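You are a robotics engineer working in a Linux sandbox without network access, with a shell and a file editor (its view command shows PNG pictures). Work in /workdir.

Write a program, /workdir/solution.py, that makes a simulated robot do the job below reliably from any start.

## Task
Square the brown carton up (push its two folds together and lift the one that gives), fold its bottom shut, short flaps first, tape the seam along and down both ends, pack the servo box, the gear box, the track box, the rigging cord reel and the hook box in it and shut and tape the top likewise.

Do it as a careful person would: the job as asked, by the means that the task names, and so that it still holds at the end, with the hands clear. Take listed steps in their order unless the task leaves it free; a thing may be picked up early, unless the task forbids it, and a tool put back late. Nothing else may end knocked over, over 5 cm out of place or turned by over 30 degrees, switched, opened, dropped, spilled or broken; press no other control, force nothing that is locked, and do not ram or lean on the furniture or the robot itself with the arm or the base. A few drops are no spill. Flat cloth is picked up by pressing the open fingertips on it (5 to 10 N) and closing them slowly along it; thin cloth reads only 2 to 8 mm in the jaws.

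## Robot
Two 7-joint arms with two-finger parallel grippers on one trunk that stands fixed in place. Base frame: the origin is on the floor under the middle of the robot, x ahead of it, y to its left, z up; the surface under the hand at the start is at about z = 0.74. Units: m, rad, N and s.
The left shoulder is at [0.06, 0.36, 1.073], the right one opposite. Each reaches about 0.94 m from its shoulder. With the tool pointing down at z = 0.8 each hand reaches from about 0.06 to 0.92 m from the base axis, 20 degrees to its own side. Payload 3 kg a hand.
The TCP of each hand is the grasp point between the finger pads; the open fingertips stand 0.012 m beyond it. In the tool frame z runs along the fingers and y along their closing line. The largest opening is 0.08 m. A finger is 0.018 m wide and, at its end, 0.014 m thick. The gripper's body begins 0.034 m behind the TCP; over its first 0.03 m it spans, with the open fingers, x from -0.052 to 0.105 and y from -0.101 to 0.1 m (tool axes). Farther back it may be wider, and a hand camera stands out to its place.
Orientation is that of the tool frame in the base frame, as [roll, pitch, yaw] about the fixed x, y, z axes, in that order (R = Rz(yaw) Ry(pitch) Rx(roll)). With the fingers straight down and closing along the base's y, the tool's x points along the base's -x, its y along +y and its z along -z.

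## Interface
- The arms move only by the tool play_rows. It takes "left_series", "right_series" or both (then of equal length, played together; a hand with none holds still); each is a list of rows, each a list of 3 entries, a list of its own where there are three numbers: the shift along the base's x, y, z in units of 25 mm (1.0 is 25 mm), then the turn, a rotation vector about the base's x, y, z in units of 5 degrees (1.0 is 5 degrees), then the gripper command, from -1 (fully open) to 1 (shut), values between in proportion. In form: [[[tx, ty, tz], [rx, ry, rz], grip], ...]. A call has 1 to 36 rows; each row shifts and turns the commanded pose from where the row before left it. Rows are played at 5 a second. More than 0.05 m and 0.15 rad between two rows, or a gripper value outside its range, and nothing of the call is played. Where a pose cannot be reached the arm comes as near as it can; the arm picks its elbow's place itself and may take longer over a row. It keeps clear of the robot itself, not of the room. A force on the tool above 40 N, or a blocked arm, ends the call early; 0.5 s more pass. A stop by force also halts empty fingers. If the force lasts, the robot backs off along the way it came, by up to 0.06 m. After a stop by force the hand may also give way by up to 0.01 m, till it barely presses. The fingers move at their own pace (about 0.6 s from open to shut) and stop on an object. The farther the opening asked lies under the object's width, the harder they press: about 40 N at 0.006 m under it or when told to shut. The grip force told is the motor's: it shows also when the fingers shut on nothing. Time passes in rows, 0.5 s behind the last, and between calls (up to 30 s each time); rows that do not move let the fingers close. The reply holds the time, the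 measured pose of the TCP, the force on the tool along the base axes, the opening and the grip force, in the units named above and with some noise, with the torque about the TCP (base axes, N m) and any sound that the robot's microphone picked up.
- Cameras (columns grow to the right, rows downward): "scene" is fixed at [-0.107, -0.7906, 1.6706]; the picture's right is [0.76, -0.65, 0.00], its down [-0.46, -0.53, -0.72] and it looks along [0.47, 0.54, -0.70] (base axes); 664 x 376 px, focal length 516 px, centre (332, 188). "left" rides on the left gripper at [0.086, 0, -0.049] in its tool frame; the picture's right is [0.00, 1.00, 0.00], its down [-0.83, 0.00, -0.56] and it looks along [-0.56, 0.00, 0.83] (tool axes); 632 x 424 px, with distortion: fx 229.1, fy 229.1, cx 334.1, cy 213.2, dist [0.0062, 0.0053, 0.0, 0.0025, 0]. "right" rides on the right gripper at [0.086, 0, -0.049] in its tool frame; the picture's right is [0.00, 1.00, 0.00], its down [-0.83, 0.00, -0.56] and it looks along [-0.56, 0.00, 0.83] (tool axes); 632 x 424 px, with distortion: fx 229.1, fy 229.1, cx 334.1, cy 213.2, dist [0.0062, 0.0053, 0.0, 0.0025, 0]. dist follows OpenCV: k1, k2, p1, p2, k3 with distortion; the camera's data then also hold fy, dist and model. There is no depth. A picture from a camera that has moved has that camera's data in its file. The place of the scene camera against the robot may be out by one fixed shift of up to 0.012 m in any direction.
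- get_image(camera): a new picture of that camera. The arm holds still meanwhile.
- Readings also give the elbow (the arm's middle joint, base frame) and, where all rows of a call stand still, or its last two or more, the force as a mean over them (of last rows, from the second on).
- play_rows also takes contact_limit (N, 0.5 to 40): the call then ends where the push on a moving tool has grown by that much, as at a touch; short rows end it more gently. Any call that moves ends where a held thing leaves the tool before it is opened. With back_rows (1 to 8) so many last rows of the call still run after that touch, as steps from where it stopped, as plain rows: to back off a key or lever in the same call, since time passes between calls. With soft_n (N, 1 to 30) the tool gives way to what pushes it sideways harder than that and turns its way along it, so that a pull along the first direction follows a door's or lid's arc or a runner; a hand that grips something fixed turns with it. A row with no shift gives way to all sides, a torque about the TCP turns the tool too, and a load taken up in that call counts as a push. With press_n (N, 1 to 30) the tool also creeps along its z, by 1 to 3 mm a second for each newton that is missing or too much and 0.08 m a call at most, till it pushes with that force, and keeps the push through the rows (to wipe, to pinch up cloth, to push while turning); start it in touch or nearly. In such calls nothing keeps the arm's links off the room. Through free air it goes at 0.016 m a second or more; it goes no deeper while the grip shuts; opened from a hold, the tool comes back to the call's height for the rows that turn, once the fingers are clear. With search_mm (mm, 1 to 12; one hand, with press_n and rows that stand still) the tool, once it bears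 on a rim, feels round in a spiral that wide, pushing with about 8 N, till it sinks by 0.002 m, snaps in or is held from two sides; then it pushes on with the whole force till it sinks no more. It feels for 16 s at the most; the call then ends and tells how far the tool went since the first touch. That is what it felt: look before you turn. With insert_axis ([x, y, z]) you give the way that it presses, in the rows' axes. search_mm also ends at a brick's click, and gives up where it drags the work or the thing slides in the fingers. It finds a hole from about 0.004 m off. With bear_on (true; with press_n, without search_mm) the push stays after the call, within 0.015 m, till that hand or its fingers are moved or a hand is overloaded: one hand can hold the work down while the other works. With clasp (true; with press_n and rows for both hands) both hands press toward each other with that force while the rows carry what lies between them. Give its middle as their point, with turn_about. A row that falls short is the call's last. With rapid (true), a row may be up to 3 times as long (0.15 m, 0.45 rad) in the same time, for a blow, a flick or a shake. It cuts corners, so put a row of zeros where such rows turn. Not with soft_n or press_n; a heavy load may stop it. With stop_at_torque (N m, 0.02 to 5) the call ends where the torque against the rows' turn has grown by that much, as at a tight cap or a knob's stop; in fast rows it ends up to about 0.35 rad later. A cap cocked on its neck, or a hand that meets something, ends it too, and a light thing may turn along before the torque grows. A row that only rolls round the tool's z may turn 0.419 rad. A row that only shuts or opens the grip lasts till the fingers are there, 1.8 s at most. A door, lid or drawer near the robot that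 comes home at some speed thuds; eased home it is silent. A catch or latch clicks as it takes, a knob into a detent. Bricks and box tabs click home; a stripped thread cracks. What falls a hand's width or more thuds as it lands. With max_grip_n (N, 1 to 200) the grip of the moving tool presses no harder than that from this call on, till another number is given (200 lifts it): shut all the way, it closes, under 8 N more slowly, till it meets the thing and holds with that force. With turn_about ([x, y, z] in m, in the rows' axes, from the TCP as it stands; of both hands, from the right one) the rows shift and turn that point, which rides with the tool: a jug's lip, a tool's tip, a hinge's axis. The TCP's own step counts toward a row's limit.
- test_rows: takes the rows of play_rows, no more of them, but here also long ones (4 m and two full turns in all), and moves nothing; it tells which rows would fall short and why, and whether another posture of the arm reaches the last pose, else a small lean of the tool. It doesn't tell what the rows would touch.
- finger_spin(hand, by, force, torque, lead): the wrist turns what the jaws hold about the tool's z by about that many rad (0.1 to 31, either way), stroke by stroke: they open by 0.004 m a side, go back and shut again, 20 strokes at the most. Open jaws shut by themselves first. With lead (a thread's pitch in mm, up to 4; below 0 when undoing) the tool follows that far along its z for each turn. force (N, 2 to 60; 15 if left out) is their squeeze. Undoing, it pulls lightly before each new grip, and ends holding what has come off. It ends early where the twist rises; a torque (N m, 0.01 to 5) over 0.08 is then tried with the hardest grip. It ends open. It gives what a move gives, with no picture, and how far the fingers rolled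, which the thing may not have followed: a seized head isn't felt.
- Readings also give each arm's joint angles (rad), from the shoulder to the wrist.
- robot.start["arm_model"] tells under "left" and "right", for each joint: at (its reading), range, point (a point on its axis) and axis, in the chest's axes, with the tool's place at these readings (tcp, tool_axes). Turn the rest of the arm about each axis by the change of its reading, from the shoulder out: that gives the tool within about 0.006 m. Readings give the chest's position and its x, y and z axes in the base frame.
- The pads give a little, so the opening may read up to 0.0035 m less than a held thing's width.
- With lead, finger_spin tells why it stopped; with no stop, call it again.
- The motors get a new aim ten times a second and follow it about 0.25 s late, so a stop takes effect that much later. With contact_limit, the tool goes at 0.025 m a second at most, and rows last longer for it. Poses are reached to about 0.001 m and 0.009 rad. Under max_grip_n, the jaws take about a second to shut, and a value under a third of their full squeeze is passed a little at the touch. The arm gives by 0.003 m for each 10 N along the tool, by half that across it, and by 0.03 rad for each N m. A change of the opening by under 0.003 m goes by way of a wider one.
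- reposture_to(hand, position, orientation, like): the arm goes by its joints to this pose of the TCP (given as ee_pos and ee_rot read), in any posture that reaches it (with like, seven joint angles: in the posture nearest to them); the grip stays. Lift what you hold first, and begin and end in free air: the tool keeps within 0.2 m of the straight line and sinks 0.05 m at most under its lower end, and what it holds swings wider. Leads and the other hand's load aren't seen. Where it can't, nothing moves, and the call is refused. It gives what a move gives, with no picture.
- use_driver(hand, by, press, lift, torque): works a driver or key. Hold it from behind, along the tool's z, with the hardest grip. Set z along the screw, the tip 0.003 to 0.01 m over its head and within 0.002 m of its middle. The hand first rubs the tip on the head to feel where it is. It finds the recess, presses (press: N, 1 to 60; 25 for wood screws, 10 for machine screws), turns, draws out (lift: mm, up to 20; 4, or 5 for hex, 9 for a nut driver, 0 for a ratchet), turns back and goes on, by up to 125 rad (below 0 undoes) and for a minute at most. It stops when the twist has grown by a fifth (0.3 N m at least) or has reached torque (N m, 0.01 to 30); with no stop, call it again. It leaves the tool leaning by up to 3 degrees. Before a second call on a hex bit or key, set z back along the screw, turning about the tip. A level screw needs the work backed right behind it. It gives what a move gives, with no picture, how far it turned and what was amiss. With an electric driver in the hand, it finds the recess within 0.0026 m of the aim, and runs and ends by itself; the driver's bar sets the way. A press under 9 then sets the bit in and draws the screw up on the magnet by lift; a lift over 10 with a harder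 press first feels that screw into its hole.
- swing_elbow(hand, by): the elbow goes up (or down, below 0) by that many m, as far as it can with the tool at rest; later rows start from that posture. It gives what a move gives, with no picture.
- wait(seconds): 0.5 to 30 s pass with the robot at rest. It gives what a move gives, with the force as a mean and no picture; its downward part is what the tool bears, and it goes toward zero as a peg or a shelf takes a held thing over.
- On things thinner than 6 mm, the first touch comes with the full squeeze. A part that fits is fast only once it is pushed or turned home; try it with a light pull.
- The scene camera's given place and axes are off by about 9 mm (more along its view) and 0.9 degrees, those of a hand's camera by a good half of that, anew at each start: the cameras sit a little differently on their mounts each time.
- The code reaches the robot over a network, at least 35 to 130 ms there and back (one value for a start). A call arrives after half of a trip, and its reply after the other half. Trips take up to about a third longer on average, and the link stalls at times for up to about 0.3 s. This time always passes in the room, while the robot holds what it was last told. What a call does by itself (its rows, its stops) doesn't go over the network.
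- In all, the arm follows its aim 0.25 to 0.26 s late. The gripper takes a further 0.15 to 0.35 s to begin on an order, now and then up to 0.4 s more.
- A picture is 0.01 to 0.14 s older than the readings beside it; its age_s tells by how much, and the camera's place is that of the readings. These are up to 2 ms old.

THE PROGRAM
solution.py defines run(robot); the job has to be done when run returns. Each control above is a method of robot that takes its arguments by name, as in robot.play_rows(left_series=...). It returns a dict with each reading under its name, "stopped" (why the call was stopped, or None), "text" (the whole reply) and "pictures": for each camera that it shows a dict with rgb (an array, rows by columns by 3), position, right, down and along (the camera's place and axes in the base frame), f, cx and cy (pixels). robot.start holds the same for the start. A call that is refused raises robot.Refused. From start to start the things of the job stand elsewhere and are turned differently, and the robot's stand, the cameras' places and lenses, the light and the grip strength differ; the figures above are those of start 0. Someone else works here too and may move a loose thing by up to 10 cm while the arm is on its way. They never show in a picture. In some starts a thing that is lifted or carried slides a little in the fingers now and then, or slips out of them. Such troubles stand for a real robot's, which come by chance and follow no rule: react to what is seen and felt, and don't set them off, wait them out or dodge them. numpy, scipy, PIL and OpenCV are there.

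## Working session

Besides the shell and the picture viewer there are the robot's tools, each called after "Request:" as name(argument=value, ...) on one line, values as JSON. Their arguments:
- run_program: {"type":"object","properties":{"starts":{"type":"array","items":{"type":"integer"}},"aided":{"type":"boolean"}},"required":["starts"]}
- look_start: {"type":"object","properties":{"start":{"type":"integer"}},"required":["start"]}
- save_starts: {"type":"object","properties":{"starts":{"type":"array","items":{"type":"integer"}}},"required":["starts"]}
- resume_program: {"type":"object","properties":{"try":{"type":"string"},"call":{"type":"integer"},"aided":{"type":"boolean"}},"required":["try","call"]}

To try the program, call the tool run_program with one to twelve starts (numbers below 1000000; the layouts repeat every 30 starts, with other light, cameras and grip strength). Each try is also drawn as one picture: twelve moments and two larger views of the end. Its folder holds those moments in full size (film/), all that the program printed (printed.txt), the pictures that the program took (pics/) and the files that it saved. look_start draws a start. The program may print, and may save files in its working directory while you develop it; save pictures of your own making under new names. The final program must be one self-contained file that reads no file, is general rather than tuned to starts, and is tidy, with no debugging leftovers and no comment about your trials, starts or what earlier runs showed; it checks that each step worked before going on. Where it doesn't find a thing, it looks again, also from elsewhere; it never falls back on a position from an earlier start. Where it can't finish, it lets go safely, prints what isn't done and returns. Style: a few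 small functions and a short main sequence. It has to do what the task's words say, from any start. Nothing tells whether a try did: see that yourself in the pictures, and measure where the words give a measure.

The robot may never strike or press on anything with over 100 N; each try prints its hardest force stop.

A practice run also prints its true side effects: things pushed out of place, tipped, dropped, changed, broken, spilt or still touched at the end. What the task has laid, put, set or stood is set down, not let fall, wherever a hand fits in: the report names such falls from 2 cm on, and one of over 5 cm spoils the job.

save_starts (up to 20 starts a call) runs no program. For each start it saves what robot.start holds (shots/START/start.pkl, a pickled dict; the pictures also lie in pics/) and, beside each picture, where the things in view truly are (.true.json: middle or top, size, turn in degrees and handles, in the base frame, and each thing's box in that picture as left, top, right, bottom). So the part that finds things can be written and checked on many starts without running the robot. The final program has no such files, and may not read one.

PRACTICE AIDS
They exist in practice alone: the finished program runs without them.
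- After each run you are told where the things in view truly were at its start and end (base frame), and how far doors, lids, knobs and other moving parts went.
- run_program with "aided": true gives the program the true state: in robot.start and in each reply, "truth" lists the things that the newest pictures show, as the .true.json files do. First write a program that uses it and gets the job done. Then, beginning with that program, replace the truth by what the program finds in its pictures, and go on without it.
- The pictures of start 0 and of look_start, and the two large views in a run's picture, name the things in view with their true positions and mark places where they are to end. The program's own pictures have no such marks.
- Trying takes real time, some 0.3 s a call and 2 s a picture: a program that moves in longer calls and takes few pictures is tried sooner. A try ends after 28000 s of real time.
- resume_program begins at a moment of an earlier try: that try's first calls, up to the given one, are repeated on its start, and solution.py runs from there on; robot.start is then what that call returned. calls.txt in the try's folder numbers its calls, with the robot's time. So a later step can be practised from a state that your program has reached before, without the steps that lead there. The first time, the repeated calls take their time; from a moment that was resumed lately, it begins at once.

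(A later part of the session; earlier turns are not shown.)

```bash
cd /workdir && ls && wc -l src/* && cat src/a_core.py
```

```text
bx.py
dbg.py
dry.py
dryjob.py
dshow.py
e1.py
e2.py
e3.py
e4.py
e5.py
e5h.py
e6.py
fitik.py
fl.py
geo.py
gn.py
ik.py
lay.py
lay2.py
lib0.py
lib1.py
lm.py
looks.py
mk.sh
mont.py
p.sh
pics
runs
s1.py
s2.py
s3.py
shots
solution.py
sq.py
src
src_v1
src_v2
srch.py
start0
t1.py
t2.py
t3.py
t_creep.py
t_long.py
t_tape.py
t_wall.py
tg.py
tp.py
tr.py
tv.py
v
vc.py
vd.py
vd2.py
vf.py
vg.py
vh.py
vis.py
vo.py
vx.py
  183 src/a_core.py
   97 src/b1_cam.py
  140 src/b2_find.py
   28 src/b_truth.py
  311 src/c_job.py
   78 src/d_main.py
   40 src/dbg.py
  877 total
"""Erects a carton, tapes its bottom, packs five goods in it and tapes its top."""
from collections import namedtuple
from itertools import combinations

import cv2
import numpy as np
from scipy.optimize import least_squares
from scipy.spatial.transform import Rotation

X, Y, Z = np.eye(3)
HANDS = ('left', 'right')
SHOULDER = {'left': (0.06, 0.36, 0), 'right': (0.06, -0.36, 0)}
PARKING = {'left': (0.57, 0.2, 1.12), 'right': (0.57, -0.45, 1.12)}
TIP = 0.012                                    # fingertips beyond the TCP
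CAMERA = np.array([0.086, 0, -0.049])          # in the tool frame
ROLLER = np.array([-0.1915, -0.032, -0.002])   # the tape gun's roller in the tool frame
TABLE = 0.74
BOARD = TABLE + 0.006
HALF_LENGTH, HALF_WIDTH, HALF_HEIGHT = 0.1, 0.07, 0.0475
UPRIGHT = TABLE + HALF_HEIGHT                  # height of the carton's middle on its bottom
UPTURNED = TABLE + 0.116                       # and on its open top flaps

Thing = namedtuple('Thing', 'middle along')    # along is the level direction of its length


class Trouble(Exception):
    """A step did not go as it should."""


def require(condition, complaint):
    if not condition:
        raise Trouble(complaint)


# ---------------------------------------------------------------- geometry

def vec(*values):
    return np.array(values, float)


def unit(v):
    return v / np.linalg.norm(v)


def level(p, z=0):
    return vec(p[0], p[1], z)


def apart(p, q):
    return np.linalg.norm(level(p) - level(q))


def sind(degrees):
    return np.sin(np.radians(degrees))


def cosd(degrees):
    return np.cos(np.radians(degrees))


def rot(axis, degrees):
    return Rotation.from_rotvec(unit(axis) * np.radians(degrees)).as_matrix()


def heading(degrees):
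    return vec(cosd(degrees), sind(degrees), 0)


def bearing(v):
    return np.degrees(np.arctan2(v[1], v[0]))


def left_of(v):
    return np.cross(Z, v)


def frame(z, x):
    """Tool orientation with the fingers along z and the camera on the side of x."""
    z = unit(z)
    x = unit(x - z * (x @ z))
    return np.column_stack([x, np.cross(z, x), z])


DOWN = frame(-Z, -X)


def jaws(opening):
    return max(-1.0, 1 - opening / 0.04)


def shifted(pose, by):
    return (pose[0] + by, *pose[1:])


# ---------------------------------------------------------------- motion

class Arms:
    """Moves the hands through waypoints (position, orientation, grip); None keeps a value."""

    def __init__(self, robot):
        self.robot, self.now, self.heard = robot, robot.start, ''
        self.grip = {h: jaws(self.opening(h)) for h in HANDS}
        self.aim = {h: self.pose(h) for h in HANDS}

    def pose(self, hand):
        return vec(*self.now[hand + '_ee_pos']), Rotation.from_euler('xyz', self.now[hand + '_ee_rot']).as_matrix()

    def force(self, hand):
        return vec(*self.now.get(hand + '_mean force', self.now[hand + '_force']))

    def torque(self, hand):
        return vec(*self.now[hand + '_wrist_torque'])

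    def opening(self, hand):
        return self.now[hand + '_opening']

    def clamping(self):
        """The force with which the hands press toward each other."""
        return (self.force('left') - self.force('right')) @ unit(self.pose('left')[0] - self.pose('right')[0]) / 2

    def by(self, hand, shift):
        return (self.aim[hand][0] + shift,)

    def rows(self, ways, step, turn):
        series = {h: [] for h in ways}
        for i in range(max(map(len, ways.values()))):
            legs = {}
            for hand, way in ways.items():
                old = (*self.aim[hand], self.grip[hand])
                given = (*(way[i] if i < len(way) else ()), None, None, None)
                p, R, self.grip[hand] = (o if g is None else g for o, g in zip(old, given))
                legs[hand] = p - old[0], Rotation.from_matrix(R @ old[1].T).as_rotvec()
                self.aim[hand] = p, R
            count = int(max(max(np.linalg.norm(s) / step, np.linalg.norm(t) / turn) for s, t in legs.values())) + 1
            for hand, (s, t) in legs.items():
                row = [(s / count / 0.025).tolist(), (np.degrees(t) / count / 5).tolist(), float(self.grip[hand])]
                series[hand] += [row] * count
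        return series

    def move(self, left=None, right=None, step=0.04, turn=0.14, still=0, **options):
        ways = {h: way + [()] * still for h, way in zip(HANDS, (left, right)) if way}
        series = self.rows(ways, step, turn)
        for i in range(0, len(series[next(iter(ways))]), 36):
            self.now = self.robot.play_rows(**{h + '_series': s[i:i + 36] for h, s in series.items()}, **options)
            self.heard += ''.join(line for line in self.now['text'].splitlines() if line.startswith('heard'))
            dbg_move(self)
            if self.now['stopped']:
                break
        short = [h for h in ways if np.linalg.norm(self.pose(h)[0] - self.aim[h][0]) > 0.02]
        if short or self.now['stopped'] or 'press_n' in options:
            self.aim.update({h: self.pose(h) for h in ways})
        require(not self.now['stopped'], self.now['stopped'])
        require(not short or 'press_n' in options, 'a hand fell short')

    def one(self, hand, way, **options):
        self.move(**{hand: way}, **options)

    def pairs(self, way, **options):
        left, right = zip(*way)
        self.move(list(left), list(right), **options)

    def squeeze(self, hand, grip):
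        self.one(hand, [(None, None, grip)], still=4)

    def wait(self, seconds):
        self.now = self.robot.wait(seconds=seconds)

    def park(self, *hands):
        """Straight up, then out to the hand's own side."""
        ways = {h: [(level(self.aim[h][0], max(self.aim[h][0][2], 1.06)),), (vec(*PARKING[h]), DOWN)]
                for h in hands or HANDS}
        self.move(**ways)
        for hand in ways:
            self.set_elbow(hand, 0.1)

    def set_elbow(self, hand, swivel):
        """Gives the parked arm a known posture; a greater swivel keeps the elbow up as the hand reaches across."""
        if abs(self.now[hand + '_joint angles'][0] - swivel) > 0.15:
            self.now = self.robot.reposture_to(hand=hand, position=list(PARKING[hand]), orientation=[np.pi, 0, np.pi],
                                               like=[swivel, -0.05, 0.3 - swivel, 2.05, 0, 1.15, 0.3])
            self.aim[hand] = self.pose(hand)
            dbg_move(self, True)
```

```bash
cd /workdir && cat src/c_job.py
```

```text
# ---------------------------------------------------------------- erecting and turning the carton

def square_up(arms, carton):
    """Pushes the folds together, lifts the right one and bends the walls past square so that they rest square."""
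    u = carton.along
    c = level(carton.middle, TABLE) - u * 0.003

    def lifter(along, up, lean=22, roll=12, yaw=0):
        """The right hand with the corner of one fingertip on the right fold."""
        R = rot(Z, -yaw) @ rot(u, roll) @ frame(-Z * cosd(lean) - u * sind(lean), -u)
        return c + u * along + Z * up - left_of(u) * 0.008 - R @ vec(-0.009, -0.025, TIP), R, jaws(0.05)

    def backer(along, up=0.0025, lean=0):
        """The left hand with the edge of its fingertips behind the left fold."""
        R = frame(-Z * cosd(lean) + u * sind(lean), u)
        return c + u * along + Z * up - R @ vec(-0.009, 0, TIP), R, jaws(0.04)

    def opening(angle, depth):
        depth *= np.interp(angle, [8, 14, 20, 40], [1, 0.6, 0.38, 0.13])
        return backer(0.1 - depth - 0.14 * (1 - cosd(angle))), lifter(-0.244 + depth, 0.14 * sind(angle) - 0.001)

    def raising(angle):
        f, foot = np.interp(angle, [45, 84], [0, 1]), np.interp(angle, [45, 55], [-0.141, -0.21])
        return (backer(foot + 0.2 + max(-0.0015, 0.038 - 0.0685 * cosd(angle)), max(0.0025, 0.0685 * sind(angle) - 0.048)),
                lifter(foot - 0.14 * cosd(angle) - 0.0025 + 0.002 * f, 0.14 * sind(angle) - 0.001 - 0.003 * f,
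                       22 - 22 * f, 12 + 3 * f, 45 * f))

    def leaning(angle, press):
        """The other fingertip bears on the upper wall, so that the lower one holds on the table."""
        return lifter(-0.2105 - 0.14 * cosd(angle) + 0.009 * cosd(angle) / sind(angle),
                      0.14 * sind(angle) - 0.001 - press, 0, 10, 45)

    beside = backer(0.111, 0.0035, 20), lifter(-0.248, 0.004)
    arms.pairs([[shifted(p, Z * up) for p in beside] for up in (0.12, 0.06)])
    arms.pairs([beside], step=0.005, contact_limit=10)
    arms.move([backer(0.103, 0.0035, 20), backer(0.101)], step=0.003)
    depth = 0.011
    for _ in range(4):
        arms.pairs([opening(2, depth)], step=0.003, still=2)
        dbg(arms, 'pushed %.4f' % depth)
        if arms.clamping() > 27:
            break
        depth += min(29 - arms.clamping(), 12) / 2000
    require(arms.clamping() > 22, 'the folds are not between the fingers')
    arms.pairs([opening(a, depth) for a in (3, 4, 5, 6, 8, 10, 12, 14, 17, 20, 24)], step=0.02, still=2)
    dbg(arms, '24')
    require(2 < arms.clamping() < 17, 'the fold did not lift')
    arms.pairs([opening(a, depth) for a in (28, 32, 36, 40, 45)], step=0.02, still=2)
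    arms.pairs([raising(a) for a in (*range(46, 56), *range(58, 89, 2))], step=0.02, still=2)
    dbg(arms, '88')
    arms.move(right=[leaning(88, 0.003)], turn=0.03, still=2)
    arms.move([arms.by('left', u * 0.01), arms.by('left', u * 0.03 + Z * 0.04), arms.by('left', u * 0.15 + Z * 0.2)],
              [leaning(92, 0.003), leaning(96, 0.003)], step=0.02)
    arms.move(right=[leaning(a, 0.003) for a in range(99, 136, 3)], step=0.02, still=10)
    dbg(arms, 'over')
    arms.move(right=[leaning(a, 0.001) for a in range(135, 89, -3)], step=0.02, still=2)
    arms.move(right=[arms.by('right', Z * 0.004 - u * 0.006), arms.by('right', Z * 0.03 - u * 0.03)], step=0.005)


def on_wall(middle, inward, reach, line, tilt, camera):
    """Pose with both fingertips on a wall; line rolls the hand about inward, camera is 1 above and -1 below."""
    below = rot(inward * np.sign(inward[1]), line) @ -Z
    z = inward * cosd(tilt) + below * sind(tilt)
    tips = middle - inward * (reach + 0.009 * abs(sind(tilt)))
    return tips - z * TIP, frame(z, -camera * below), jaws(0.052)


def carry(arms, poses, steps):
    """Clamps the carton between both hands, takes it through poses(share of the way, gap) and lets go."""
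    arms.pairs([[shifted(p, Z * 0.1) for p in poses(0, 0.022)]])
    arms.pairs([poses(0, 0.022), poses(0, 0.006)], step=0.005, contact_limit=10)
    for gap in np.arange(0, -0.009, -0.001):
        arms.pairs([poses(0, gap)], step=0.003, still=2)
        if arms.clamping() > 6:
            break
    dbg(arms, 'clamp %.4f' % gap)
    require(arms.clamping() > 6, 'the carton is not between the hands')
    arms.pairs([poses(f, gap) for f in np.linspace(0, 1, steps)[1:-1]], step=0.02)
    dbg(arms, 'carried')
    arms.pairs([poses(1, gap)], step=0.003, still=2)
    arms.pairs([poses(1, 0.022)], step=0.01)


def upturn(arms, carton, spot):
    """Rolls the lying carton onto its top flaps, with its length along y."""
    c, u = carton

    def poses(f, gap, roll_ahead=0):
        roll, lift = np.interp(f, [0.05, 0.95], [0, 90]), np.interp(f, [0, 0.05, 0.95, 1], [0, 0.012, 0.012, 0])
        axis = heading(np.interp(roll, [0, 90], [bearing(u), 90]))
        middle = level(c + (spot - c) * roll / 90, TABLE + 0.0735 * cosd(roll) + 0.116 * sind(roll) + lift)
        middle += rot(axis, roll) @ (Z * 0.04 + left_of(axis) * 0.012)
        return (on_wall(middle, -axis, 0.103 + gap, roll - 27 + roll_ahead, 22 + 13 * f, -1),
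                on_wall(middle, axis, 0.103 + gap, roll - 27, 50 - 15 * f, 1))

    arms.pairs([[shifted(p, Z * 0.15) for p in poses(0, 0.03, 45)]])
    carry(arms, poses, 21)


def turn_over(arms, carton, spot):
    """Rolls the carton from its top flaps onto its taped bottom, with its length along x."""
    c, u = carton

    def poses(f, gap):
        roll = np.interp(f, [0.15, 0.9], [0, 180])
        height = np.interp(f, [0, 0.15, 0.75, 0.9, 0.975, 1], [UPTURNED, 0.911, 0.911, 0.88, UPRIGHT + 0.01, UPRIGHT + 0.002])
        middle = level(c + (spot - c) * min(f / 0.15, 1), height)
        axis = heading(90 + np.interp(f, [0, 0.15, 0.75, 0.95], [bearing(u), -10, -10, 0]))
        tilt = np.interp(roll, [0, 90, 135, 180], [55, 0, -10, -36])
        return [on_wall(middle, inward, 0.0715 + gap, roll, tilt, -1) for inward in (-axis, axis)]

    arms.set_elbow('left', 0.7)
    carry(arms, poses, 41)


def slide(arms, carton, goal):
    """Pinches a standing long flap and slides the carton to the goal."""

    def pinch(f):
        along = heading(np.interp(f, [0, 1], [bearing(carton.along), bearing(goal.along)]))
        p = carton.middle + level(goal.middle - carton.middle) * f - left_of(along) * 0.0715
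        return p + Z * 0.095, frame(-Z, -along)

    p, R = pinch(0)
    arms.move(right=[(p + Z * 0.05, R, jaws(0.05))])
    arms.move(right=[(p,)], step=0.005, contact_limit=6)
    arms.squeeze('right', 1)
    dbg(arms, 'pinch %.4f' % arms.opening('right'))
    try:
        require(arms.opening('right') > 0.0012, 'the flap is not in the fingers')
        arms.move(right=[pinch(f) for f in np.linspace(0.1, 1, 10)], step=0.015, turn=0.07, still=2)
    finally:
        arms.squeeze('right', jaws(0.04))


# ---------------------------------------------------------------- folding

def on_flap(hinge, inward, angle, reach, tilt, opening, gap=0.0):
    """Pose with the fingertips on the outside of a flap folded in by angle, reach from its hinge."""
    z = inward * cosd(tilt) - Z * sind(tilt)
    normal = inward * cosd(angle) - Z * sind(angle)
    tips = hinge + reach * (inward * sind(angle) + Z * cosd(angle))
    tips -= normal * (0.003 + gap + 0.009 * abs(sind(angle - tilt)))
    return tips - z * TIP, frame(z, Z * inward[1]), jaws(opening)


def fold_pair(arms, poses, slow, furthest, gap, seconds):
    """Both hands fold two opposite flaps together and hold them there to set the creases."""
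    arms.pairs([[shifted(p, Z * 0.09) for p in poses(0, 0.04)]])
    arms.pairs([poses(0, 0.025), poses(0, 0.005)], step=0.005, contact_limit=8)
    arms.pairs([poses(a, 0) for a in range(0, slow[0], 5)], step=0.008)
    for angle in slow:
        arms.pairs([poses(angle, 0)])
        for _ in range(8):
            if max(np.linalg.norm(arms.force(h)) for h in HANDS) > 21:
                arms.wait(0.5)
    arms.pairs([poses(a, 0) for a in range(slow[-1], furthest, 5)], step=0.008)
    arms.pairs([poses(furthest, gap)], step=0.003, still=2)
    dbg(arms, 'folded', True)
    arms.wait(seconds)
    arms.pairs([poses(a, 0) for a in range(furthest, 19, -10)] + [poses(0, 0.02)], step=0.015)


def fold_short_flaps(arms, carton):
    c, u = carton

    def poses(angle, gap):
        reach = np.interp(angle, [0, 60, 90, 135], [0.035, 0.03, 0.027, 0.022])
        tilt = np.interp(angle, [100, 135], [30, 46])
        return [on_flap(c + out * HALF_LENGTH + Z * 0.0425, -out, angle, reach, tilt, 0.06, gap) for out in (u, -u)]

    fold_pair(arms, poses, [10], 135, -0.0075, 20)


def fold_long_flaps(arms, carton):
    """They wedge on the edges of the short flaps at first, and get past them only slowly."""
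    c, side = carton.middle, left_of(carton.along)

    def poses(angle, gap):
        reach = np.interp(angle, [0, 40, 90], [0.055, 0.05, 0.035])
        return [on_flap(c + out * HALF_WIDTH + Z * 0.046, -out, angle, reach, tilt, 0.076, gap)
                for out, tilt in ((side, 65), (-side, 38))]

    fold_pair(arms, poses, range(12, 39, 2), 90, -0.002, 4)


# ---------------------------------------------------------------- taping

def gun_pose(roller, ahead, lean):
    """Tool pose that puts the roller there, with the handle leaning ahead by lean."""
    R = frame(np.cross(ahead, Z), Z * cosd(lean) + ahead * sind(lean))
    return roller - R @ ROLLER, R


def roller_place(arms):
    p, R = arms.pose('right')
    return p + R @ ROLLER


def holds_gun(arms):
    return 0.018 < arms.opening('right') < 0.027


def take_gun(arms, gun):
    """Returns the pose in which the hand took it."""
    c, u = gun
    grasp = c - u * 0.05 - left_of(u) * 0.016 - Z * 0.002, frame(-Z, -u)
    arms.move(right=[(*shifted(grasp, Z * 0.06), jaws(0.06))])
    arms.move(right=[grasp], step=0.005, contact_limit=8)
    arms.squeeze('right', 1)
    dbg(arms, 'gun %.4f %.0fN' % (arms.opening('right'), arms.now['right_finger_force']))
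    return grasp


def return_gun(arms, grasp):
    if holds_gun(arms):
        here = arms.aim['right'][0]
        arms.move(right=[(level(here, max(here[2], grasp[0][2] + 0.22)),), shifted(grasp, Z * 0.22), shifted(grasp, Z * 0.02)])
        arms.move(right=[shifted(grasp, Z * 0.001)], step=0.004, still=2)
        dbg(arms, 'gun down')
    arms.squeeze('right', jaws(0.05))


def bear_on_wall(arms, inward, give):
    """Presses the roller on a wall; the wrist's torque tells its force more finely than the force reading does."""
    lever = np.cross(roller_place(arms) - arms.pose('right')[0], -inward)
    free, force, touches = arms.torque('right'), 0, 0
    for _ in range(8):
        arms.move(right=[arms.by('right', inward * (4.6 - force) * give)], step=0.003, still=1)
        force = (arms.torque('right') - free) @ lever / (lever @ lever)
        touches += force > 3
        dbg_tape(arms, 'bear %.1f' % force)
        if force > 4 or touches == 3:
            return
    raise Trouble('the roller found no wall')


def tape_seam(arms, carton):
    """One strip up the far end, along the seam and down the near end, while the left hand holds the carton."""
    c, u = carton
    top, ahead, side = c + Z * HALF_HEIGHT, -u, left_of(u)
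    dbg_frame(top, ahead, side)

    def gun(along, up, lean):
        return gun_pose(top + ahead * along + Z * up, ahead, lean)

    def roll_on_top(along, lean):
        goal = level(top + ahead * along, roller_place(arms)[2])
        arms.move(right=[gun_pose(goal, ahead, lean)], step=0.005, press_n=8, insert_axis=[0, 0, -1])
        dbg_tape(arms, 'top')

    def astride(up):
        return top + ahead * 0.07 + Z * (up + TIP), frame(-Z, ahead), jaws(0.056)

    def sideways(up):
        return shifted(on_flap(top + u * 0.035 + side * HALF_WIDTH - Z * 0.003, -side, 90, 0.022, 70, 0.06), Z * up)

    aside = gun_pose(top - side * 0.22 + Z * 0.1, ahead, 50)
    arms.move([astride(0.1), astride(0.05)], [aside, gun_pose(top - side * 0.2 + u * 0.07 + Z * 0.07, ahead, 10)])
    arms.move([astride(-0.005)], step=0.005, still=2)
    dbg(arms, 'astride', True)
    arms.move(right=[gun(-0.13, 0.05, 5), gun(-0.128, -0.049, 5), gun(-0.12, -0.049, 5)], step=0.025, still=2)
    bear_on_wall(arms, ahead, 0.0014)
    arms.move(right=[arms.by('right', Z * 0.046)], step=0.005)
    dbg_tape(arms, 'far')
    arms.move(right=[gun(-0.117, 0, 5), gun(-0.113, 0.014, 8), gun(-0.102, 0.02, 10), gun(-0.095, 0.016, 10)], step=0.006)
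    arms.move(right=[()], still=9, press_n=8, insert_axis=[0, 0, -1])
    roll_on_top(-0.07, 10)
    arms.move([astride(0.02)], step=0.01)
    arms.move([shifted(astride(0.03), side * 0.2), shifted(sideways(0.08), side * 0.15)])
    roll_on_top(0.085, 20)
    arms.move([sideways(0.05), sideways(0.01)])
    arms.move([sideways(-0.005)], step=0.004, still=2)
    dbg(arms, 'sideways', True)
    roll_on_top(0.097, 20)
    arms.move(right=[arms.by('right', Z * 0.005)], step=0.004, still=1)
    arms.aim['right'] = arms.pose('right')
    arms.move(right=[gun(0.112, 0.014, 25), gun(0.125, 0.006, 54), gun(0.12, -0.007, 54)], step=0.006, turn=0.1, still=2)
    dbg_tape(arms, 'corner')
    bear_on_wall(arms, u, 0.0008)
    arms.move(right=[arms.by('right', -Z * 0.04)], step=0.004)
    dbg_tape(arms, 'near')
    p, R = arms.aim['right']
    arms.heard = ''
    for lean in (47, 44, 41, 38, 35):
        arms.move(right=[gun_pose(p + R @ ROLLER, ahead, lean)], step=0.005)
        if 'snap' in arms.heard:
            break
    dbg_tape(arms, 'lean %d' % lean)
    arms.move(right=[arms.by('right', ahead * 0.02)], step=0.004)
    arms.move(right=[gun(0.14, 0.06, 25)], step=0.02)
    arms.move([sideways(0.03)], step=0.01)
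    arms.move([shifted(sideways(0.15), side * 0.15)], [aside])
    dbg_tape(arms, 'away')


# ---------------------------------------------------------------- packing

def pack(arms, good, size, slot):
    c, u = good
    grasp = level(c, BOARD + size[2] - 0.005)
    arms.move([(grasp + Z * 0.04, frame(-Z, u), jaws(size[1] + 0.026))])
    arms.move([(grasp,)], step=0.005, contact_limit=6)
    arms.squeeze('left', 1)
    dbg(arms, 'good %.4f' % arms.opening('left'))
    arms.move([(level(c, slot[2] + 0.075),), (slot + Z * 0.075, frame(-Z, Y))], step=0.03)
    arms.move([(slot,)], step=0.005, contact_limit=6)
    arms.squeeze('left', jaws(size[1] + 0.008))
    arms.move([(slot + Z * 0.08,)])
```

```bash
cd /workdir && cat src/d_main.py src/b_truth.py src/dbg.py mk.sh
```

```text
GOODS = {'servo box': ((0.062, 0.044, 0.026), (0, -0.031)),
         'gear box': ((0.056, 0.05, 0.024), (0, 0.033)),
         'track box': ((0.084, 0.036, 0.028), (0.05, 0)),
         'rigging cord reel': ((0.044, 0.044, 0.028), (-0.048, 0.037)),
         'hook box': ((0.07, 0.034, 0.03), (-0.05, -0.026))}


def shut(arms, eyes, carton, spot, gun):
    carton = eyes.locate('right', 'open', carton)
    arms.park()
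    fold_short_flaps(arms, carton)
    arms.park()
    carton = eyes.locate('right', 'half', carton)
    goal = Thing(level(spot, carton[0][2]), heading(25))
    slide(arms, carton, goal)
    carton = eyes.locate('right', 'half', goal)
    arms.park()
    fold_long_flaps(arms, carton)
    arms.park()
    eyes.locate('right', 'roof', carton)
    gun = eyes.locate('right', 'gun', gun)
    grasp = take_gun(arms, gun)
    arms.move(right=[shifted(grasp, Z * 0.03)], step=0.01)
    arms.move(right=[shifted(grasp, Z * 0.22)], step=0.03)
    carton = eyes.locate('left', 'roof', carton)
    tape_seam(arms, carton)
    return_gun(arms, grasp)
    arms.park()
    return eyes.locate('right', 'shut', carton)


def job(arms, eyes, stage=0):
    arms.park()
    if stage < 1:
        eyes.calibrate('left', vec(0.5, 0.1, TABLE))
        arms.park('left')
        eyes.calibrate('right', vec(0.5, -0.3, TABLE))
    leaflet = eyes.locate('right', 'leaflet', (vec(0.72, -0.2, TABLE), Y))
    foot = leaflet[0]
    spot = vec(np.clip(0.485, foot[0] - 0.255, foot[0] - 0.17), foot[1] + 0.06, TABLE)
    gun = vec(foot[0] - 0.19, foot[1] - 0.29, BOARD + 0.029), X
    if stage < 1:
        carton = eyes.locate('right', 'flat', (foot + vec(-0.19, 0.085, 0), Y))
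        arms.park()
        square_up(arms, carton)
        arms.park()
        carton = eyes.locate('right', 'tube', (carton[0] - carton[1] * 0.12, carton[1]))
        arms.park()
        upturn(arms, carton, spot - Y * 0.015)
        arms.park()
    if stage < 2:
        carton = shut(arms, eyes, (level(spot - Y * 0.015, UPTURNED), Y), spot, gun)
        arms.park()
        turn_over(arms, carton, spot - Y * 0.01)
        arms.park()
    carton = level(spot - Y * 0.01, UPRIGHT), X
    if stage < 3:
        for name, (size, (along, across)) in GOODS.items():
            carton = eyes.locate('left', 'open', carton)
            good = eyes.locate('left', name, (vec(foot[0] - 0.21, foot[1] + 0.315, BOARD), Y))
            c, u = carton
            pack(arms, good, size, c + u * along + left_of(u) * across + Z * 0.088)
        carton = eyes.locate('left', 'open', carton)
        arms.park()
    if stage < 4:
        carton = eyes.locate('right', 'open', carton)
        slide(arms, carton, Thing(spot - Y * 0.015, Y))
    shut(arms, eyes, (level(spot - Y * 0.015, UPRIGHT), Y), spot, gun)
    arms.park()


def run(robot):
    arms = Arms(robot)
    try:
        job(arms, Eyes(arms), STAGE)
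    except Trouble as trouble:
        log('TROUBLE', trouble)
        dbg(arms, 'end', True)
class Eyes:
    def __init__(self,arms): self.arms=arms; self.n=0
    def shoot(self,hand,target,height,yaw=0,lean=15):
        toward=level(SHOULDER[hand]-target); far=np.linalg.norm(toward)
        R=rot(Z,yaw)@rot(Y,lean)@DOWN
        cam=target+Z*height-heading(yaw)*height*sind(27-lean)+unit(toward)*.7*max(0,far-.62)
        p=self.arms.aim[hand][0]; q=cam-R@CAMERA
        self.arms.one(hand,[(level(p,max(p[2],min(q[2],1.06))),None,-1),(q,R)],still=1)
        r=self.arms.robot.get_image(camera=hand); self.T=truth(r); dbg_things(self.arms,self.T); return r['pictures'][hand]
    def save(self,kind,hand,prior,pose,pic):
        self.n+=1
        pickle.dump(dict(kind=kind,hand=hand,prior=prior and tuple(prior),true=pose and tuple(pose),T=self.T,tool=self.arms.pose(hand),pic={k:(cv2.imencode('.png',v)[1] if k=='rgb' else v) for k,v in pic.items()}),open('look%02d.pkl'%self.n,'wb'))
    def calibrate(self,hand,target):
        for yaw,lean,h in((-60,10,.3),(0,30,.3),(60,10,.3),(0,0,.36)):
            self.save('calib',hand,None,None,self.shoot(hand,target,h,yaw,lean))
    def locate(self,hand,kind,prior):
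        c,u=prior
        target,h={'leaflet':(c-X*.07,.44),'flat':(c-u*.07,.34),'tube':(c+Z*.146,.25),'gun':(c,.28)}.get(kind,(c+Z*.116,.21) if kind in('open','half') else (c+Z*.05,.25) if kind in('roof','shut') else (c,.25))
        pic=self.shoot(hand,target,h)
        try: pose=Thing(*true_pose(self.T,kind,prior))
        except KeyError:
            if kind!='leaflet': raise Trouble('no '+kind)
            self.shoot(hand,target+X*.1-Y*.05,h); pose=Thing(*true_pose(self.T,kind,prior))
        self.save(kind,hand,prior,pose,pic)
        log('LOOK',kind,pose[0],round(bearing(pose[1])),'moved',(pose[0]-c)[:2],flaps(self.T) if kind in('tube','half','roof','shut') else '')
        return pose


import pickle
np.set_printoptions(precision=4, suppress=True, linewidth=160)
_log=open('log.txt','w'); _trace=open('trace.pkl','wb'); _S=dict(seen={},heard=0)
def log(*a): print(*a,file=_log,flush=True)
def truth(r): return {t['name'].replace('brown carton ',''): t for t in r.get('truth', [])}
def flaps(T): return ' '.join('%s=%.0f'%(n[0]+n.split()[1][0].upper(),t['now']) for n,t in sorted(T.items()) if 'now' in t and abs(t['now'])>3 and abs(t['now']-90)>1.5)
def dbg_things(arms,T):
    for n,t in T.items():
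        if 'now' in t or 'centre' not in t: continue
        c=vec(*t['centre']); near=min(np.linalg.norm(arms.pose(h)[0]-c) for h in HANDS)<(.24 if n=='brown carton' else .09)
        old=_S['seen'].get(n); _S['seen'][n]=c,near
        if old and np.linalg.norm(c-old[0])>.008 and not near and not old[1]: log('  MOVED t=%.0f'%arms.now['time'],n,old[0],c)
def dbg_move(arms,joints=False):
    pickle.dump({k:v for k,v in arms.now.items() if k not in('pictures',)},_trace); _trace.flush()
    dbg_things(arms,truth(arms.now))
    if arms.now['left_elbow'][1]>.4: log('  ELBOW t=%.0f'%arms.now['time'],arms.now['left_elbow'])
    if joints: log('  posture t=%.0f'%arms.now['time'],*(np.round(arms.now[h+'_joint angles'][:3],2) for h in HANDS))
    extra=[l[:200] for l in arms.now['text'].split('\n') if not l.startswith(('time','left_','right_','chest','left joints','right joints','stops so','heard: rip'))]
    if extra or arms.now['stopped']: log('  TXT t=%.0f'%arms.now['time'],extra)
def dbg(arms,tag,show=False):
    T=truth(arms.now); c=T.get('brown carton',{})
    log('[%s] t=%.0f'%(tag,arms.now['time']),c.get('centre',''),c.get('yaw',''),c.get('tilt',''),flaps(T) if show else T.get('right wall',{}).get('now',''),'L',arms.force('left').round(0),'R',arms.force('right').round(0))
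def dbg_frame(top,ahead,side): _S['top'],_S['F']=top,np.column_stack([ahead,side,Z])
def dbg_tape(arms,tag):
    F=_S['F']; h=arms.heard[_S['heard']:] if _S['heard']<=len(arms.heard) else arms.heard; _S['heard']=len(arms.heard)
    log('   ',tag,((roller_place(arms)-_S['top'])@F*1000).round(1),'F',(arms.force('right')@F+Z*4.2).round(0),'T %.2f'%(arms.torque('right')@F[:,1]),arms.opening('right'),h.replace('heard:',''))
def true_pose(T,kind,prior):
    c0,u0=prior; c0=c0.copy()
    if kind in('flat','tube','open','half','roof','shut'):
        t=T['brown carton']; u=heading(t['yaw']); c=vec(*t['centre'])
        if kind=='tube' and 'back wall' in T: c=vec(*T['back wall']['centre'])*.7+c*.3
        if kind not in('flat','tube'):
            if 'inside' in T: c=vec(*T['inside']['top'])
            else: c=min((c+s*np.cross(Z,u)*.0715 for s in(1,-1)),key=lambda q:np.linalg.norm((q-c0)[:2]))
    else:
        t=T[{'gun':'red tape gun'}.get(kind,kind)]; u=heading(t['yaw']); c=vec(*t['centre'])
        if 'reel' in kind: u=u0
        if kind=='leaflet': u=u*np.sign(u[1]); c=c-np.cross(u,Z)*.0965
    c[2]=c0[2]
    return c,u*np.sign(u@u0)
#!/bin/bash
# mk.sh eyes stage
cd /workdir/src; (cat a_core.py dbg.py ${1:-b_truth.py} c_job.py d_main.py; echo "STAGE=${2:-0}") > /workdir/solution.py
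```

```bash
cd /workdir && cat src/b1_cam.py src/b2_find.py; cat vis.py vh.py
```

```text
# ---------------------------------------------------------------- pictures

View = namedtuple('View', 'rgb position axes lens dist')


def view_of(picture, error):
    """The picture with its camera shifted and turned by error, in the camera's own axes."""
    axes = np.column_stack([picture[k] for k in ('right', 'down', 'along')])
    lens = np.array([[picture['f'], 0, picture['cx']], [0, picture['fy'], picture['cy']], [0, 0, 1]])
    return View(picture['rgb'], picture['position'] + axes @ error[:3],
                axes @ Rotation.from_rotvec(error[3:]).as_matrix(), lens, vec(*picture['dist']))


def pixels(view, points):
    x, y, z = np.moveaxis((points - view.position) @ view.axes, -1, 0)
    x, y = (np.clip(v / np.maximum(z, 1e-3), -3, 3) for v in (x, y))
    k1, k2, p1, p2, k3 = view.dist
    r2 = x * x + y * y
    k = 1 + r2 * (k1 + r2 * (k2 + r2 * k3))
    x, y = x * k + 2 * p1 * x * y + p2 * (r2 + 2 * x * x), y * k + 2 * p2 * x * y + p1 * (r2 + 2 * y * y)
    return np.stack([x, y, np.ones_like(x)], -1) @ view.lens[:2].T


def rays(view, places):
    flat = cv2.undistortPoints(np.float64(places).reshape(-1, 1, 2), view.lens, view.dist)[:, 0]
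    return np.column_stack([flat, np.ones(len(flat))]) @ view.axes.T


def colours(view, points):
    """What the picture shows at a two-dimensional array of points."""
    return cv2.remap(view.rgb, np.float32(pixels(view, points)), None, cv2.INTER_LINEAR, borderMode=cv2.BORDER_REPLICATE)


def grid(middle, along, reach, pitch):
    """A level square of points; its rows run along, its columns to the left."""
    ticks = np.arange(-round(reach / pitch), round(reach / pitch) + 1) * pitch
    return middle + ticks[:, None, None] * along + ticks[:, None] * left_of(along)


def on_level(view, places, z):
    ways = rays(view, places)
    return view.position + ways * (z - view.position[2]) / ways[:, 2:]


def in_sight(view, points):
    """Whether the points lie in the picture, clear of the fingers at its lower edge."""
    x, y = np.moveaxis(pixels(view, points) / view.rgb.shape[1::-1], -1, 0)
    return (x > 0.01) & (x < 0.99) & (y > 0.01) & (y < 0.99) & ((y < 0.67) | (np.abs(x - 0.52) < 0.15))


def peak(scores):
    """Row and column of the highest score, between the cells."""
    at = np.unravel_index(np.argmax(scores[1:-1, 1:-1]), np.subtract(scores.shape, 2))
    around = scores[at[0]:at[0] + 3, at[1]:at[1] + 3]
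    return vec(*(i + 1 + (c - a) / (4 * b - 2 * a - 2 * c + 1e-9) for i, (a, b, c) in zip(at, (around[:, 1], around[1]))))


def matches(a, b, ground, half, search):
    """Pixels in two views that show the same patches of the table; half and search are in cells of ground."""
    grey_a, grey_b = (cv2.cvtColor(colours(v, ground), cv2.COLOR_RGB2GRAY) for v in (a, b))
    edge = half + search
    both = cv2.erode(np.uint8(in_sight(a, ground) & in_sight(b, ground)), np.ones((2 * edge, 2 * edge)), borderValue=0)
    corners = cv2.goodFeaturesToTrack(grey_a, 600, 0.003, 9, mask=both, blockSize=7)
    found = []
    for j, i in [] if corners is None else np.int32(corners[:, 0]):
        scores = cv2.matchTemplate(grey_b[i - edge:i + edge + 1, j - edge:j + edge + 1],
                                   grey_a[i - half:i + half + 1, j - half:j + half + 1], cv2.TM_CCOEFF_NORMED)
        if scores.max() > 0.85 and np.ptp(np.argwhere(scores > scores.max() - 0.06), axis=0).max() < 5:
            found.append((ground[i, j], ground[i, j] + level(peak(scores) - search) * 0.001))
    found = np.reshape(found, (-1, 2, 3))
    return pixels(a, found[:, 0]), pixels(b, found[:, 1])


def mount_error(pictures, target):
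    """How the camera sits on its mount: the error that makes its views of the table agree."""

    def misses(error):
        out = [error / vec(4, 4, 7, 7, 7, 7) * 0.4]
        for a, b, places_a, places_b in pairs:
            if len(places_a):
                a, b = view_of(a, error), view_of(b, error)
                gap = on_level(a, places_a, TABLE) - on_level(b, places_b, TABLE)
                parallax = rays(a, places_a) / rays(a, places_a)[:, 2:] - rays(b, places_b) / rays(b, places_b)[:, 2:]
                size = np.linalg.norm(parallax, axis=1)
                out += [np.cross(gap, parallax)[:, 2] / size, np.sum(gap * parallax, 1) / size / np.hypot(1, 4 * size)]
        return np.concatenate(out) * 1000

    ground, error = grid(level(target, TABLE), X, 0.33, 0.001), np.zeros(6)
    for half, search, scale in ((12, 20, 1.5), (9, 7, 0.5), (9, 5, 0.3)):
        pairs = [(a, b, *matches(view_of(a, error), view_of(b, error), ground, half, search))
                 for a, b in combinations(pictures, 2)]
        error = least_squares(misses, error, loss='cauchy', f_scale=scale, x_scale=0.005).x
    dbg_log('CAL', (error * 1000).round(1), np.sum(np.abs(misses(error)) < 0.6), len(misses(error)))
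    require(np.sum(np.abs(misses(error)) < 0.6) > 150, 'too little of the table shows to set the camera by')
    return error


# ---------------------------------------------------------------- finding things in a picture

def mirrored(edges, *mirrors):
    edges = np.array(edges)
    for mirror in mirrors or (X, Y):
        edges = np.concatenate([edges, edges[:, ::-1] * (1 - 2 * mirror)])
    return edges


def polygon(corners):
    return list(zip(corners, corners[1:]))


# The edges that show from above, as (along, across, up) from a thing's middle, with the thing to their left.
LONG_RIM = (0.098, 0.0725, 0.116), (0, 0.0725, 0.116)
LONG_CREASE = (0.098, 0.0725, 0.0475), (0, 0.0725, 0.0475)
CARTON = {
    'flat': mirrored(polygon([(0.0995, 0, 0.006), (0.0995, 0.115, 0.007), (-0.2395, 0.115, 0.009), (-0.2395, 0, 0.006)])
                     + [((-0.0345, 0.114, 0.012), (-0.0345, 0.049, 0.012)), ((-0.0405, 0.049, 0.012), (-0.0405, 0.114, 0.012))], Y),
    'tube': mirrored(polygon([(0.0995, 0, 0.146), (0.0995, 0.116, 0.146), (0, 0.116, 0.146)])),
    'open': mirrored([LONG_RIM, ((0.1025, 0, 0.1125), (0.1025, 0.066, 0.1125))]),
    'half': mirrored([LONG_RIM, ((0.098, 0.0715, 0.05), (0.098, 0.0715, 0.116)), ((0.1015, 0, 0.044), (0.1015, 0.064, 0.044)),
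                      ((0.0325, 0.064, 0.053), (0.0325, 0, 0.053))]),
    'roof': mirrored([LONG_CREASE, ((0.098, 0.024, 0.093), (0.098, 0.07, 0.049)), ((0.031, 0.015, 0.047), (0.031, 0, 0.047))]),
    'taped': mirrored([LONG_CREASE, ((0.1, 0, 0.0475), (0.1, 0.068, 0.0475))])}
LEAFLET = mirrored(polygon([(0.05, 0.21, 0.087), (0, 0.21, 0), (0, 0, 0)]), Y)
GUN = np.array(polygon([vec(0.041, 0.009, 0.029) + heading(a) * 0.038 for a in range(0, 361, 30)])
               + polygon([(-0.04, -0.004, 0.008), (-0.153, -0.004, 0.008), (-0.153, -0.028, 0.008), (-0.04, -0.028, 0.008)]))


def hsv(rgb):
    return cv2.split(cv2.cvtColor(cv2.GaussianBlur(np.float32(rgb) / 255, (0, 0), 1), cv2.COLOR_RGB2HSV))


def colour_mask(rgb, colour):
    hue, saturation, value = hsv(rgb)
    if colour == 'white':
        return (saturation < 0.3) & (value > 0.7 * np.percentile(value[saturation < 0.3], 97))
    middle, width, least = COLOURS[colour]
    return (np.abs((hue - middle + 180) % 360 - 180) < width) & (saturation > least) & (value > 0.07)


def card_mask(rgb):
    """Card is a slightly redder brown than the table's wood."""
    r, g, b = cv2.split(np.log(cv2.GaussianBlur(np.float32(rgb), (0, 0), 1.3) + 4))
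    redness, brown = r - g - 0.4 * (g - b), (r - b > 0.33) & (r - g > 0.1)
    redness -= np.percentile(redness[brown & (g - b < 0.7)], 30)
    return brown * np.clip(redness / 0.022 - 0.35, 0, 1) * (redness < 0.3)


def edge_steps(view, outline, poses, spread, samples):
    """The step in colour and that in the mask across each short piece of the outline, in each pose (x, y, z, bearing)."""
    marks = []
    for a, b in outline:
        pieces = max(1, round(np.linalg.norm(b - a) / 0.035))
        line = a + (b - a) * (np.arange(pieces * samples)[:, None] + 0.5) / (pieces * samples)
        inward = unit(left_of(b - a)) if apart(a, b) else -X * np.sign(a[0])
        marks += np.split(line[:, None] + np.outer((spread, -spread), inward), pieces)
    turns = Rotation.from_euler('z', -poses[:, 3:], degrees=True).as_matrix()
    seen = colours(view, poses[:, None, :3] + np.reshape(marks, (-1, 3)) @ turns).reshape(len(poses), -1, samples, 2, 4)
    steps = (seen[..., 0, :] - seen[..., 1, :]).mean(2)
    return np.log1p(np.linalg.norm(steps[..., :3] * (1, 3, 2), axis=-1) / 3), steps[..., 3]


def fit_outline(view, mask, outline, guess):
    """The best place for the outline near the guess, and how well it shows there (0 to 2)."""
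    pose = vec(*guess.middle, bearing(guess.along))
    layers = np.dstack([cv2.cvtColor(np.float32(view.rgb) / 255, cv2.COLOR_RGB2Lab), np.float32(mask)])
    view = view._replace(rgb=cv2.GaussianBlur(layers, (0, 0), 1))
    for step, count, spread, samples, weight in ((0.005, 26, 0.005, 2, 5), (0.001, 6, 0.0025, 6, 1), (0.0003, 4, 0.002, 10, 0)):
        ticks = np.arange(-count, count + 1) * step
        shifts = np.array([(x, y, 0, 0) for x in ticks for y in ticks])
        tried = [pose + shifts + (0, 0, 0, turn) for turn in ticks * 700 if abs(turn) < 46]
        scores = [np.dot((1, weight), np.mean(edge_steps(view, outline, p, spread, samples), -1)) for p in tried]
        pose = np.concatenate(tried)[np.argmax(scores)]
    colour, masked = edge_steps(view, outline, pose[None], 0.004, 10)
    return Thing(pose[:3], heading(pose[3])), masked.mean() + np.mean((colour > 1.2) | (masked > 0.4))


def find_outline(view, colour, outline, guess):
    thing, score = fit_outline(view, colour_mask(view.rgb, colour), outline, guess)
    dbg_score(colour, score)
    return thing if score > 1.2 else None


def taped_share(view, carton):
    """How much of the seam is covered by tape, which is a stronger colour than the card beside it or else glares."""
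    points = grid(carton.middle + Z * HALF_HEIGHT, carton.along, 0.09, 0.005)
    _, saturation, value = hsv(colours(view, points))
    seam, beside = [16, 17, 19, 20], [8, 9, 27, 28]
    stronger, brighter = (layer[:, seam].min(1) / layer[:, beside].mean(1) for layer in (saturation, value))
    return np.mean(((stronger > 1.2) & (brighter > 0.6)) | (brighter > 1.12))


def find_carton(view, guesses):
    """The guess (a Carton) that fits the picture best, moved to where it shows."""
    best, least = None, 1.1
    for guess in guesses:
        thing, score = fit_outline(view, card_mask(view.rgb), CARTON[guess.state], guess)
        dbg_score(guess.state, score, guess.state == 'taped' and taped_share(view, thing))
        if guess.state == 'taped':
            score += 0.5 if taped_share(view, thing) > 0.7 else -1
        if score > least:
            best, least = Carton(*thing, guess.state), score
    return best


def find_block(view, colour, size, near, reach):
    """A block of this colour and about this size within reach of near, and its width."""
    ground = grid(level(near, BOARD + size[2] / 2), X, reach, 0.001)
    mask = np.uint8(colour_mask(colours(view, ground), colour))
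    mask = cv2.morphologyEx(cv2.morphologyEx(mask, cv2.MORPH_OPEN, np.ones((3, 3))), cv2.MORPH_CLOSE, np.ones((7, 7)))
    best, least = None, np.inf
    for blob in cv2.findContours(mask, cv2.RETR_EXTERNAL, cv2.CHAIN_APPROX_SIMPLE)[0]:
        corners = cv2.boxPoints(cv2.minAreaRect(blob))[:, ::-1] * 0.001
        short, long = sorted((level(corners[1] - corners[0]), level(corners[2] - corners[1])), key=np.linalg.norm)
        length, width = np.linalg.norm(long), np.linalg.norm(short)
        if size[0] - 0.008 < length < size[0] + 0.045 and size[2] - 0.008 < width < size[1] + 0.03:
            misfit = abs(length - size[0]) + abs(width - size[1]) + 0.1 * (1 - cv2.contourArea(blob) / length / width / 1e6)
            if misfit < least:
                along = max((long, short), key=lambda side: abs(unit(side)[1])) if size[0] < 1.2 * size[1] else long
                best, least = Thing(ground[0, 0] + level(corners.mean(0)), unit(along)), misfit
    return best


def find_disc(view, size, near, reach):
    """The white flange of a standing reel, by its dark hole."""
    ground = grid(level(near, BOARD + size[2]), X, reach, 0.001)
    radius = np.hypot(*np.mgrid[-26:27, -26:27]) * 0.001
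    pattern = np.float32(np.interp(radius, [0.004, 0.006, size[0] / 2 - 0.001, size[0] / 2 + 0.001], [0.2, 1, 1, 0.75]))
    scores = cv2.matchTemplate(np.float32(colours(view, ground).min(2)), pattern, cv2.TM_CCOEFF_NORMED)
    dbg_score('disc', scores.max())
    return Thing(ground[26, 26] + level(peak(scores)) * 0.001, Y) if scores.max() > 0.6 else None


def find_good(view, good, near, reach):
    found = find_disc(view, good.size, near, reach) if good.colour == 'yellow' else None
    return found or find_block(view, good.colour, good.size, near, reach)


import glob,pickle,os,time
exec(open('/workdir/src/a_core.py').read())
for f in sorted(glob.glob('/workdir/src/b[0-9]_*.py')): exec(open(f).read())
import looks
np.set_printoptions(precision=1,suppress=True,linewidth=200)
from vis import *
import sys
from multiprocessing import Pool
cv2.setNumThreads(1)
Carton=namedtuple('Carton','middle along state'); Good=namedtuple('Good','colour size')
COLOURS={'red':(3,14,0.4),'yellow':(43,9,0.65),'green':(140,25,0.27),'blue':(216,13,0.5),'purple':(268,22,0.3)}
GO={'servo box':Good('blue',(.062,.044,.026)),'gear box':Good('red',(.056,.05,.024)),'track box':Good('green',(.084,.036,.028)),'rigging cord reel':Good('yellow',(.044,.044,.028)),'hook box':Good('purple',(.07,.034,.03))}
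S=[]
def dbg_score(*a): S.append(a)
E=pickle.load(open('v/cal.pkl','rb'))
def one(f):
    d=looks.load(f); run=f.split('/')[-2]; v=view_of(d['pic'],E.get((run,d['hand']),np.zeros(6))); k=d['kind']; S.clear(); tag=run[:3]+'/'+run[9:]+'/'+f[-6:-4]; cal=(run,d['hand']) in E
    err=lambda th,c,u:th and vec((th.middle-c)@u*1000,(th.middle-c)@left_of(u)*1000,(bearing(th.along)-bearing(u)+90)%180-90)
    if k=='leaflet': c=d['true'][0]; return 'leaflet',tag,err(find_outline(v,'white',LEAFLET,Thing(vec(.73,-.2,TABLE),X)),c,X),'%.2f'%S[0][1]
    if k=='gun': c,u=d['true']; return 'gun',tag,err(find_outline(v,'red',GUN,Thing(level(d['prior'][0],.775),X)),c,u),'%.2f'%S[0][1],cal
    if k in('shut','roof') or k=='open' and d['true'][0][2]<.8:
        c,u=d['true']; return 'tape',k,'%.2f'%taped_share(v,Thing(level(c,UPTURNED) if k=='open' else c,u))
    if k in GO:
        o=[]
        for n,g in GO.items():
            t=d['T'].get(n)
            if t and t['centre'][1]>d['T']['goods board']['centre'][1]-.15: o.append(err(find_good(v,g,vec(*d['T']['goods board']['centre']),.25),vec(*t['centre']),heading(t['yaw'])))
        return 'goods',tag,*o,S
if __name__=='__main__':
    R=[r for r in Pool(2).map(one,sorted(glob.glob('runs/04[046]*/look*.pkl'))) if r and r[0] in sys.argv[1:]]
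    for r in sorted(R,key=lambda r:r[0]):
        if r[0]!='tape': print(*r)
    for k in('shut','roof','open'): print(k,*[r[2] for r in R if r[1]==k])
```

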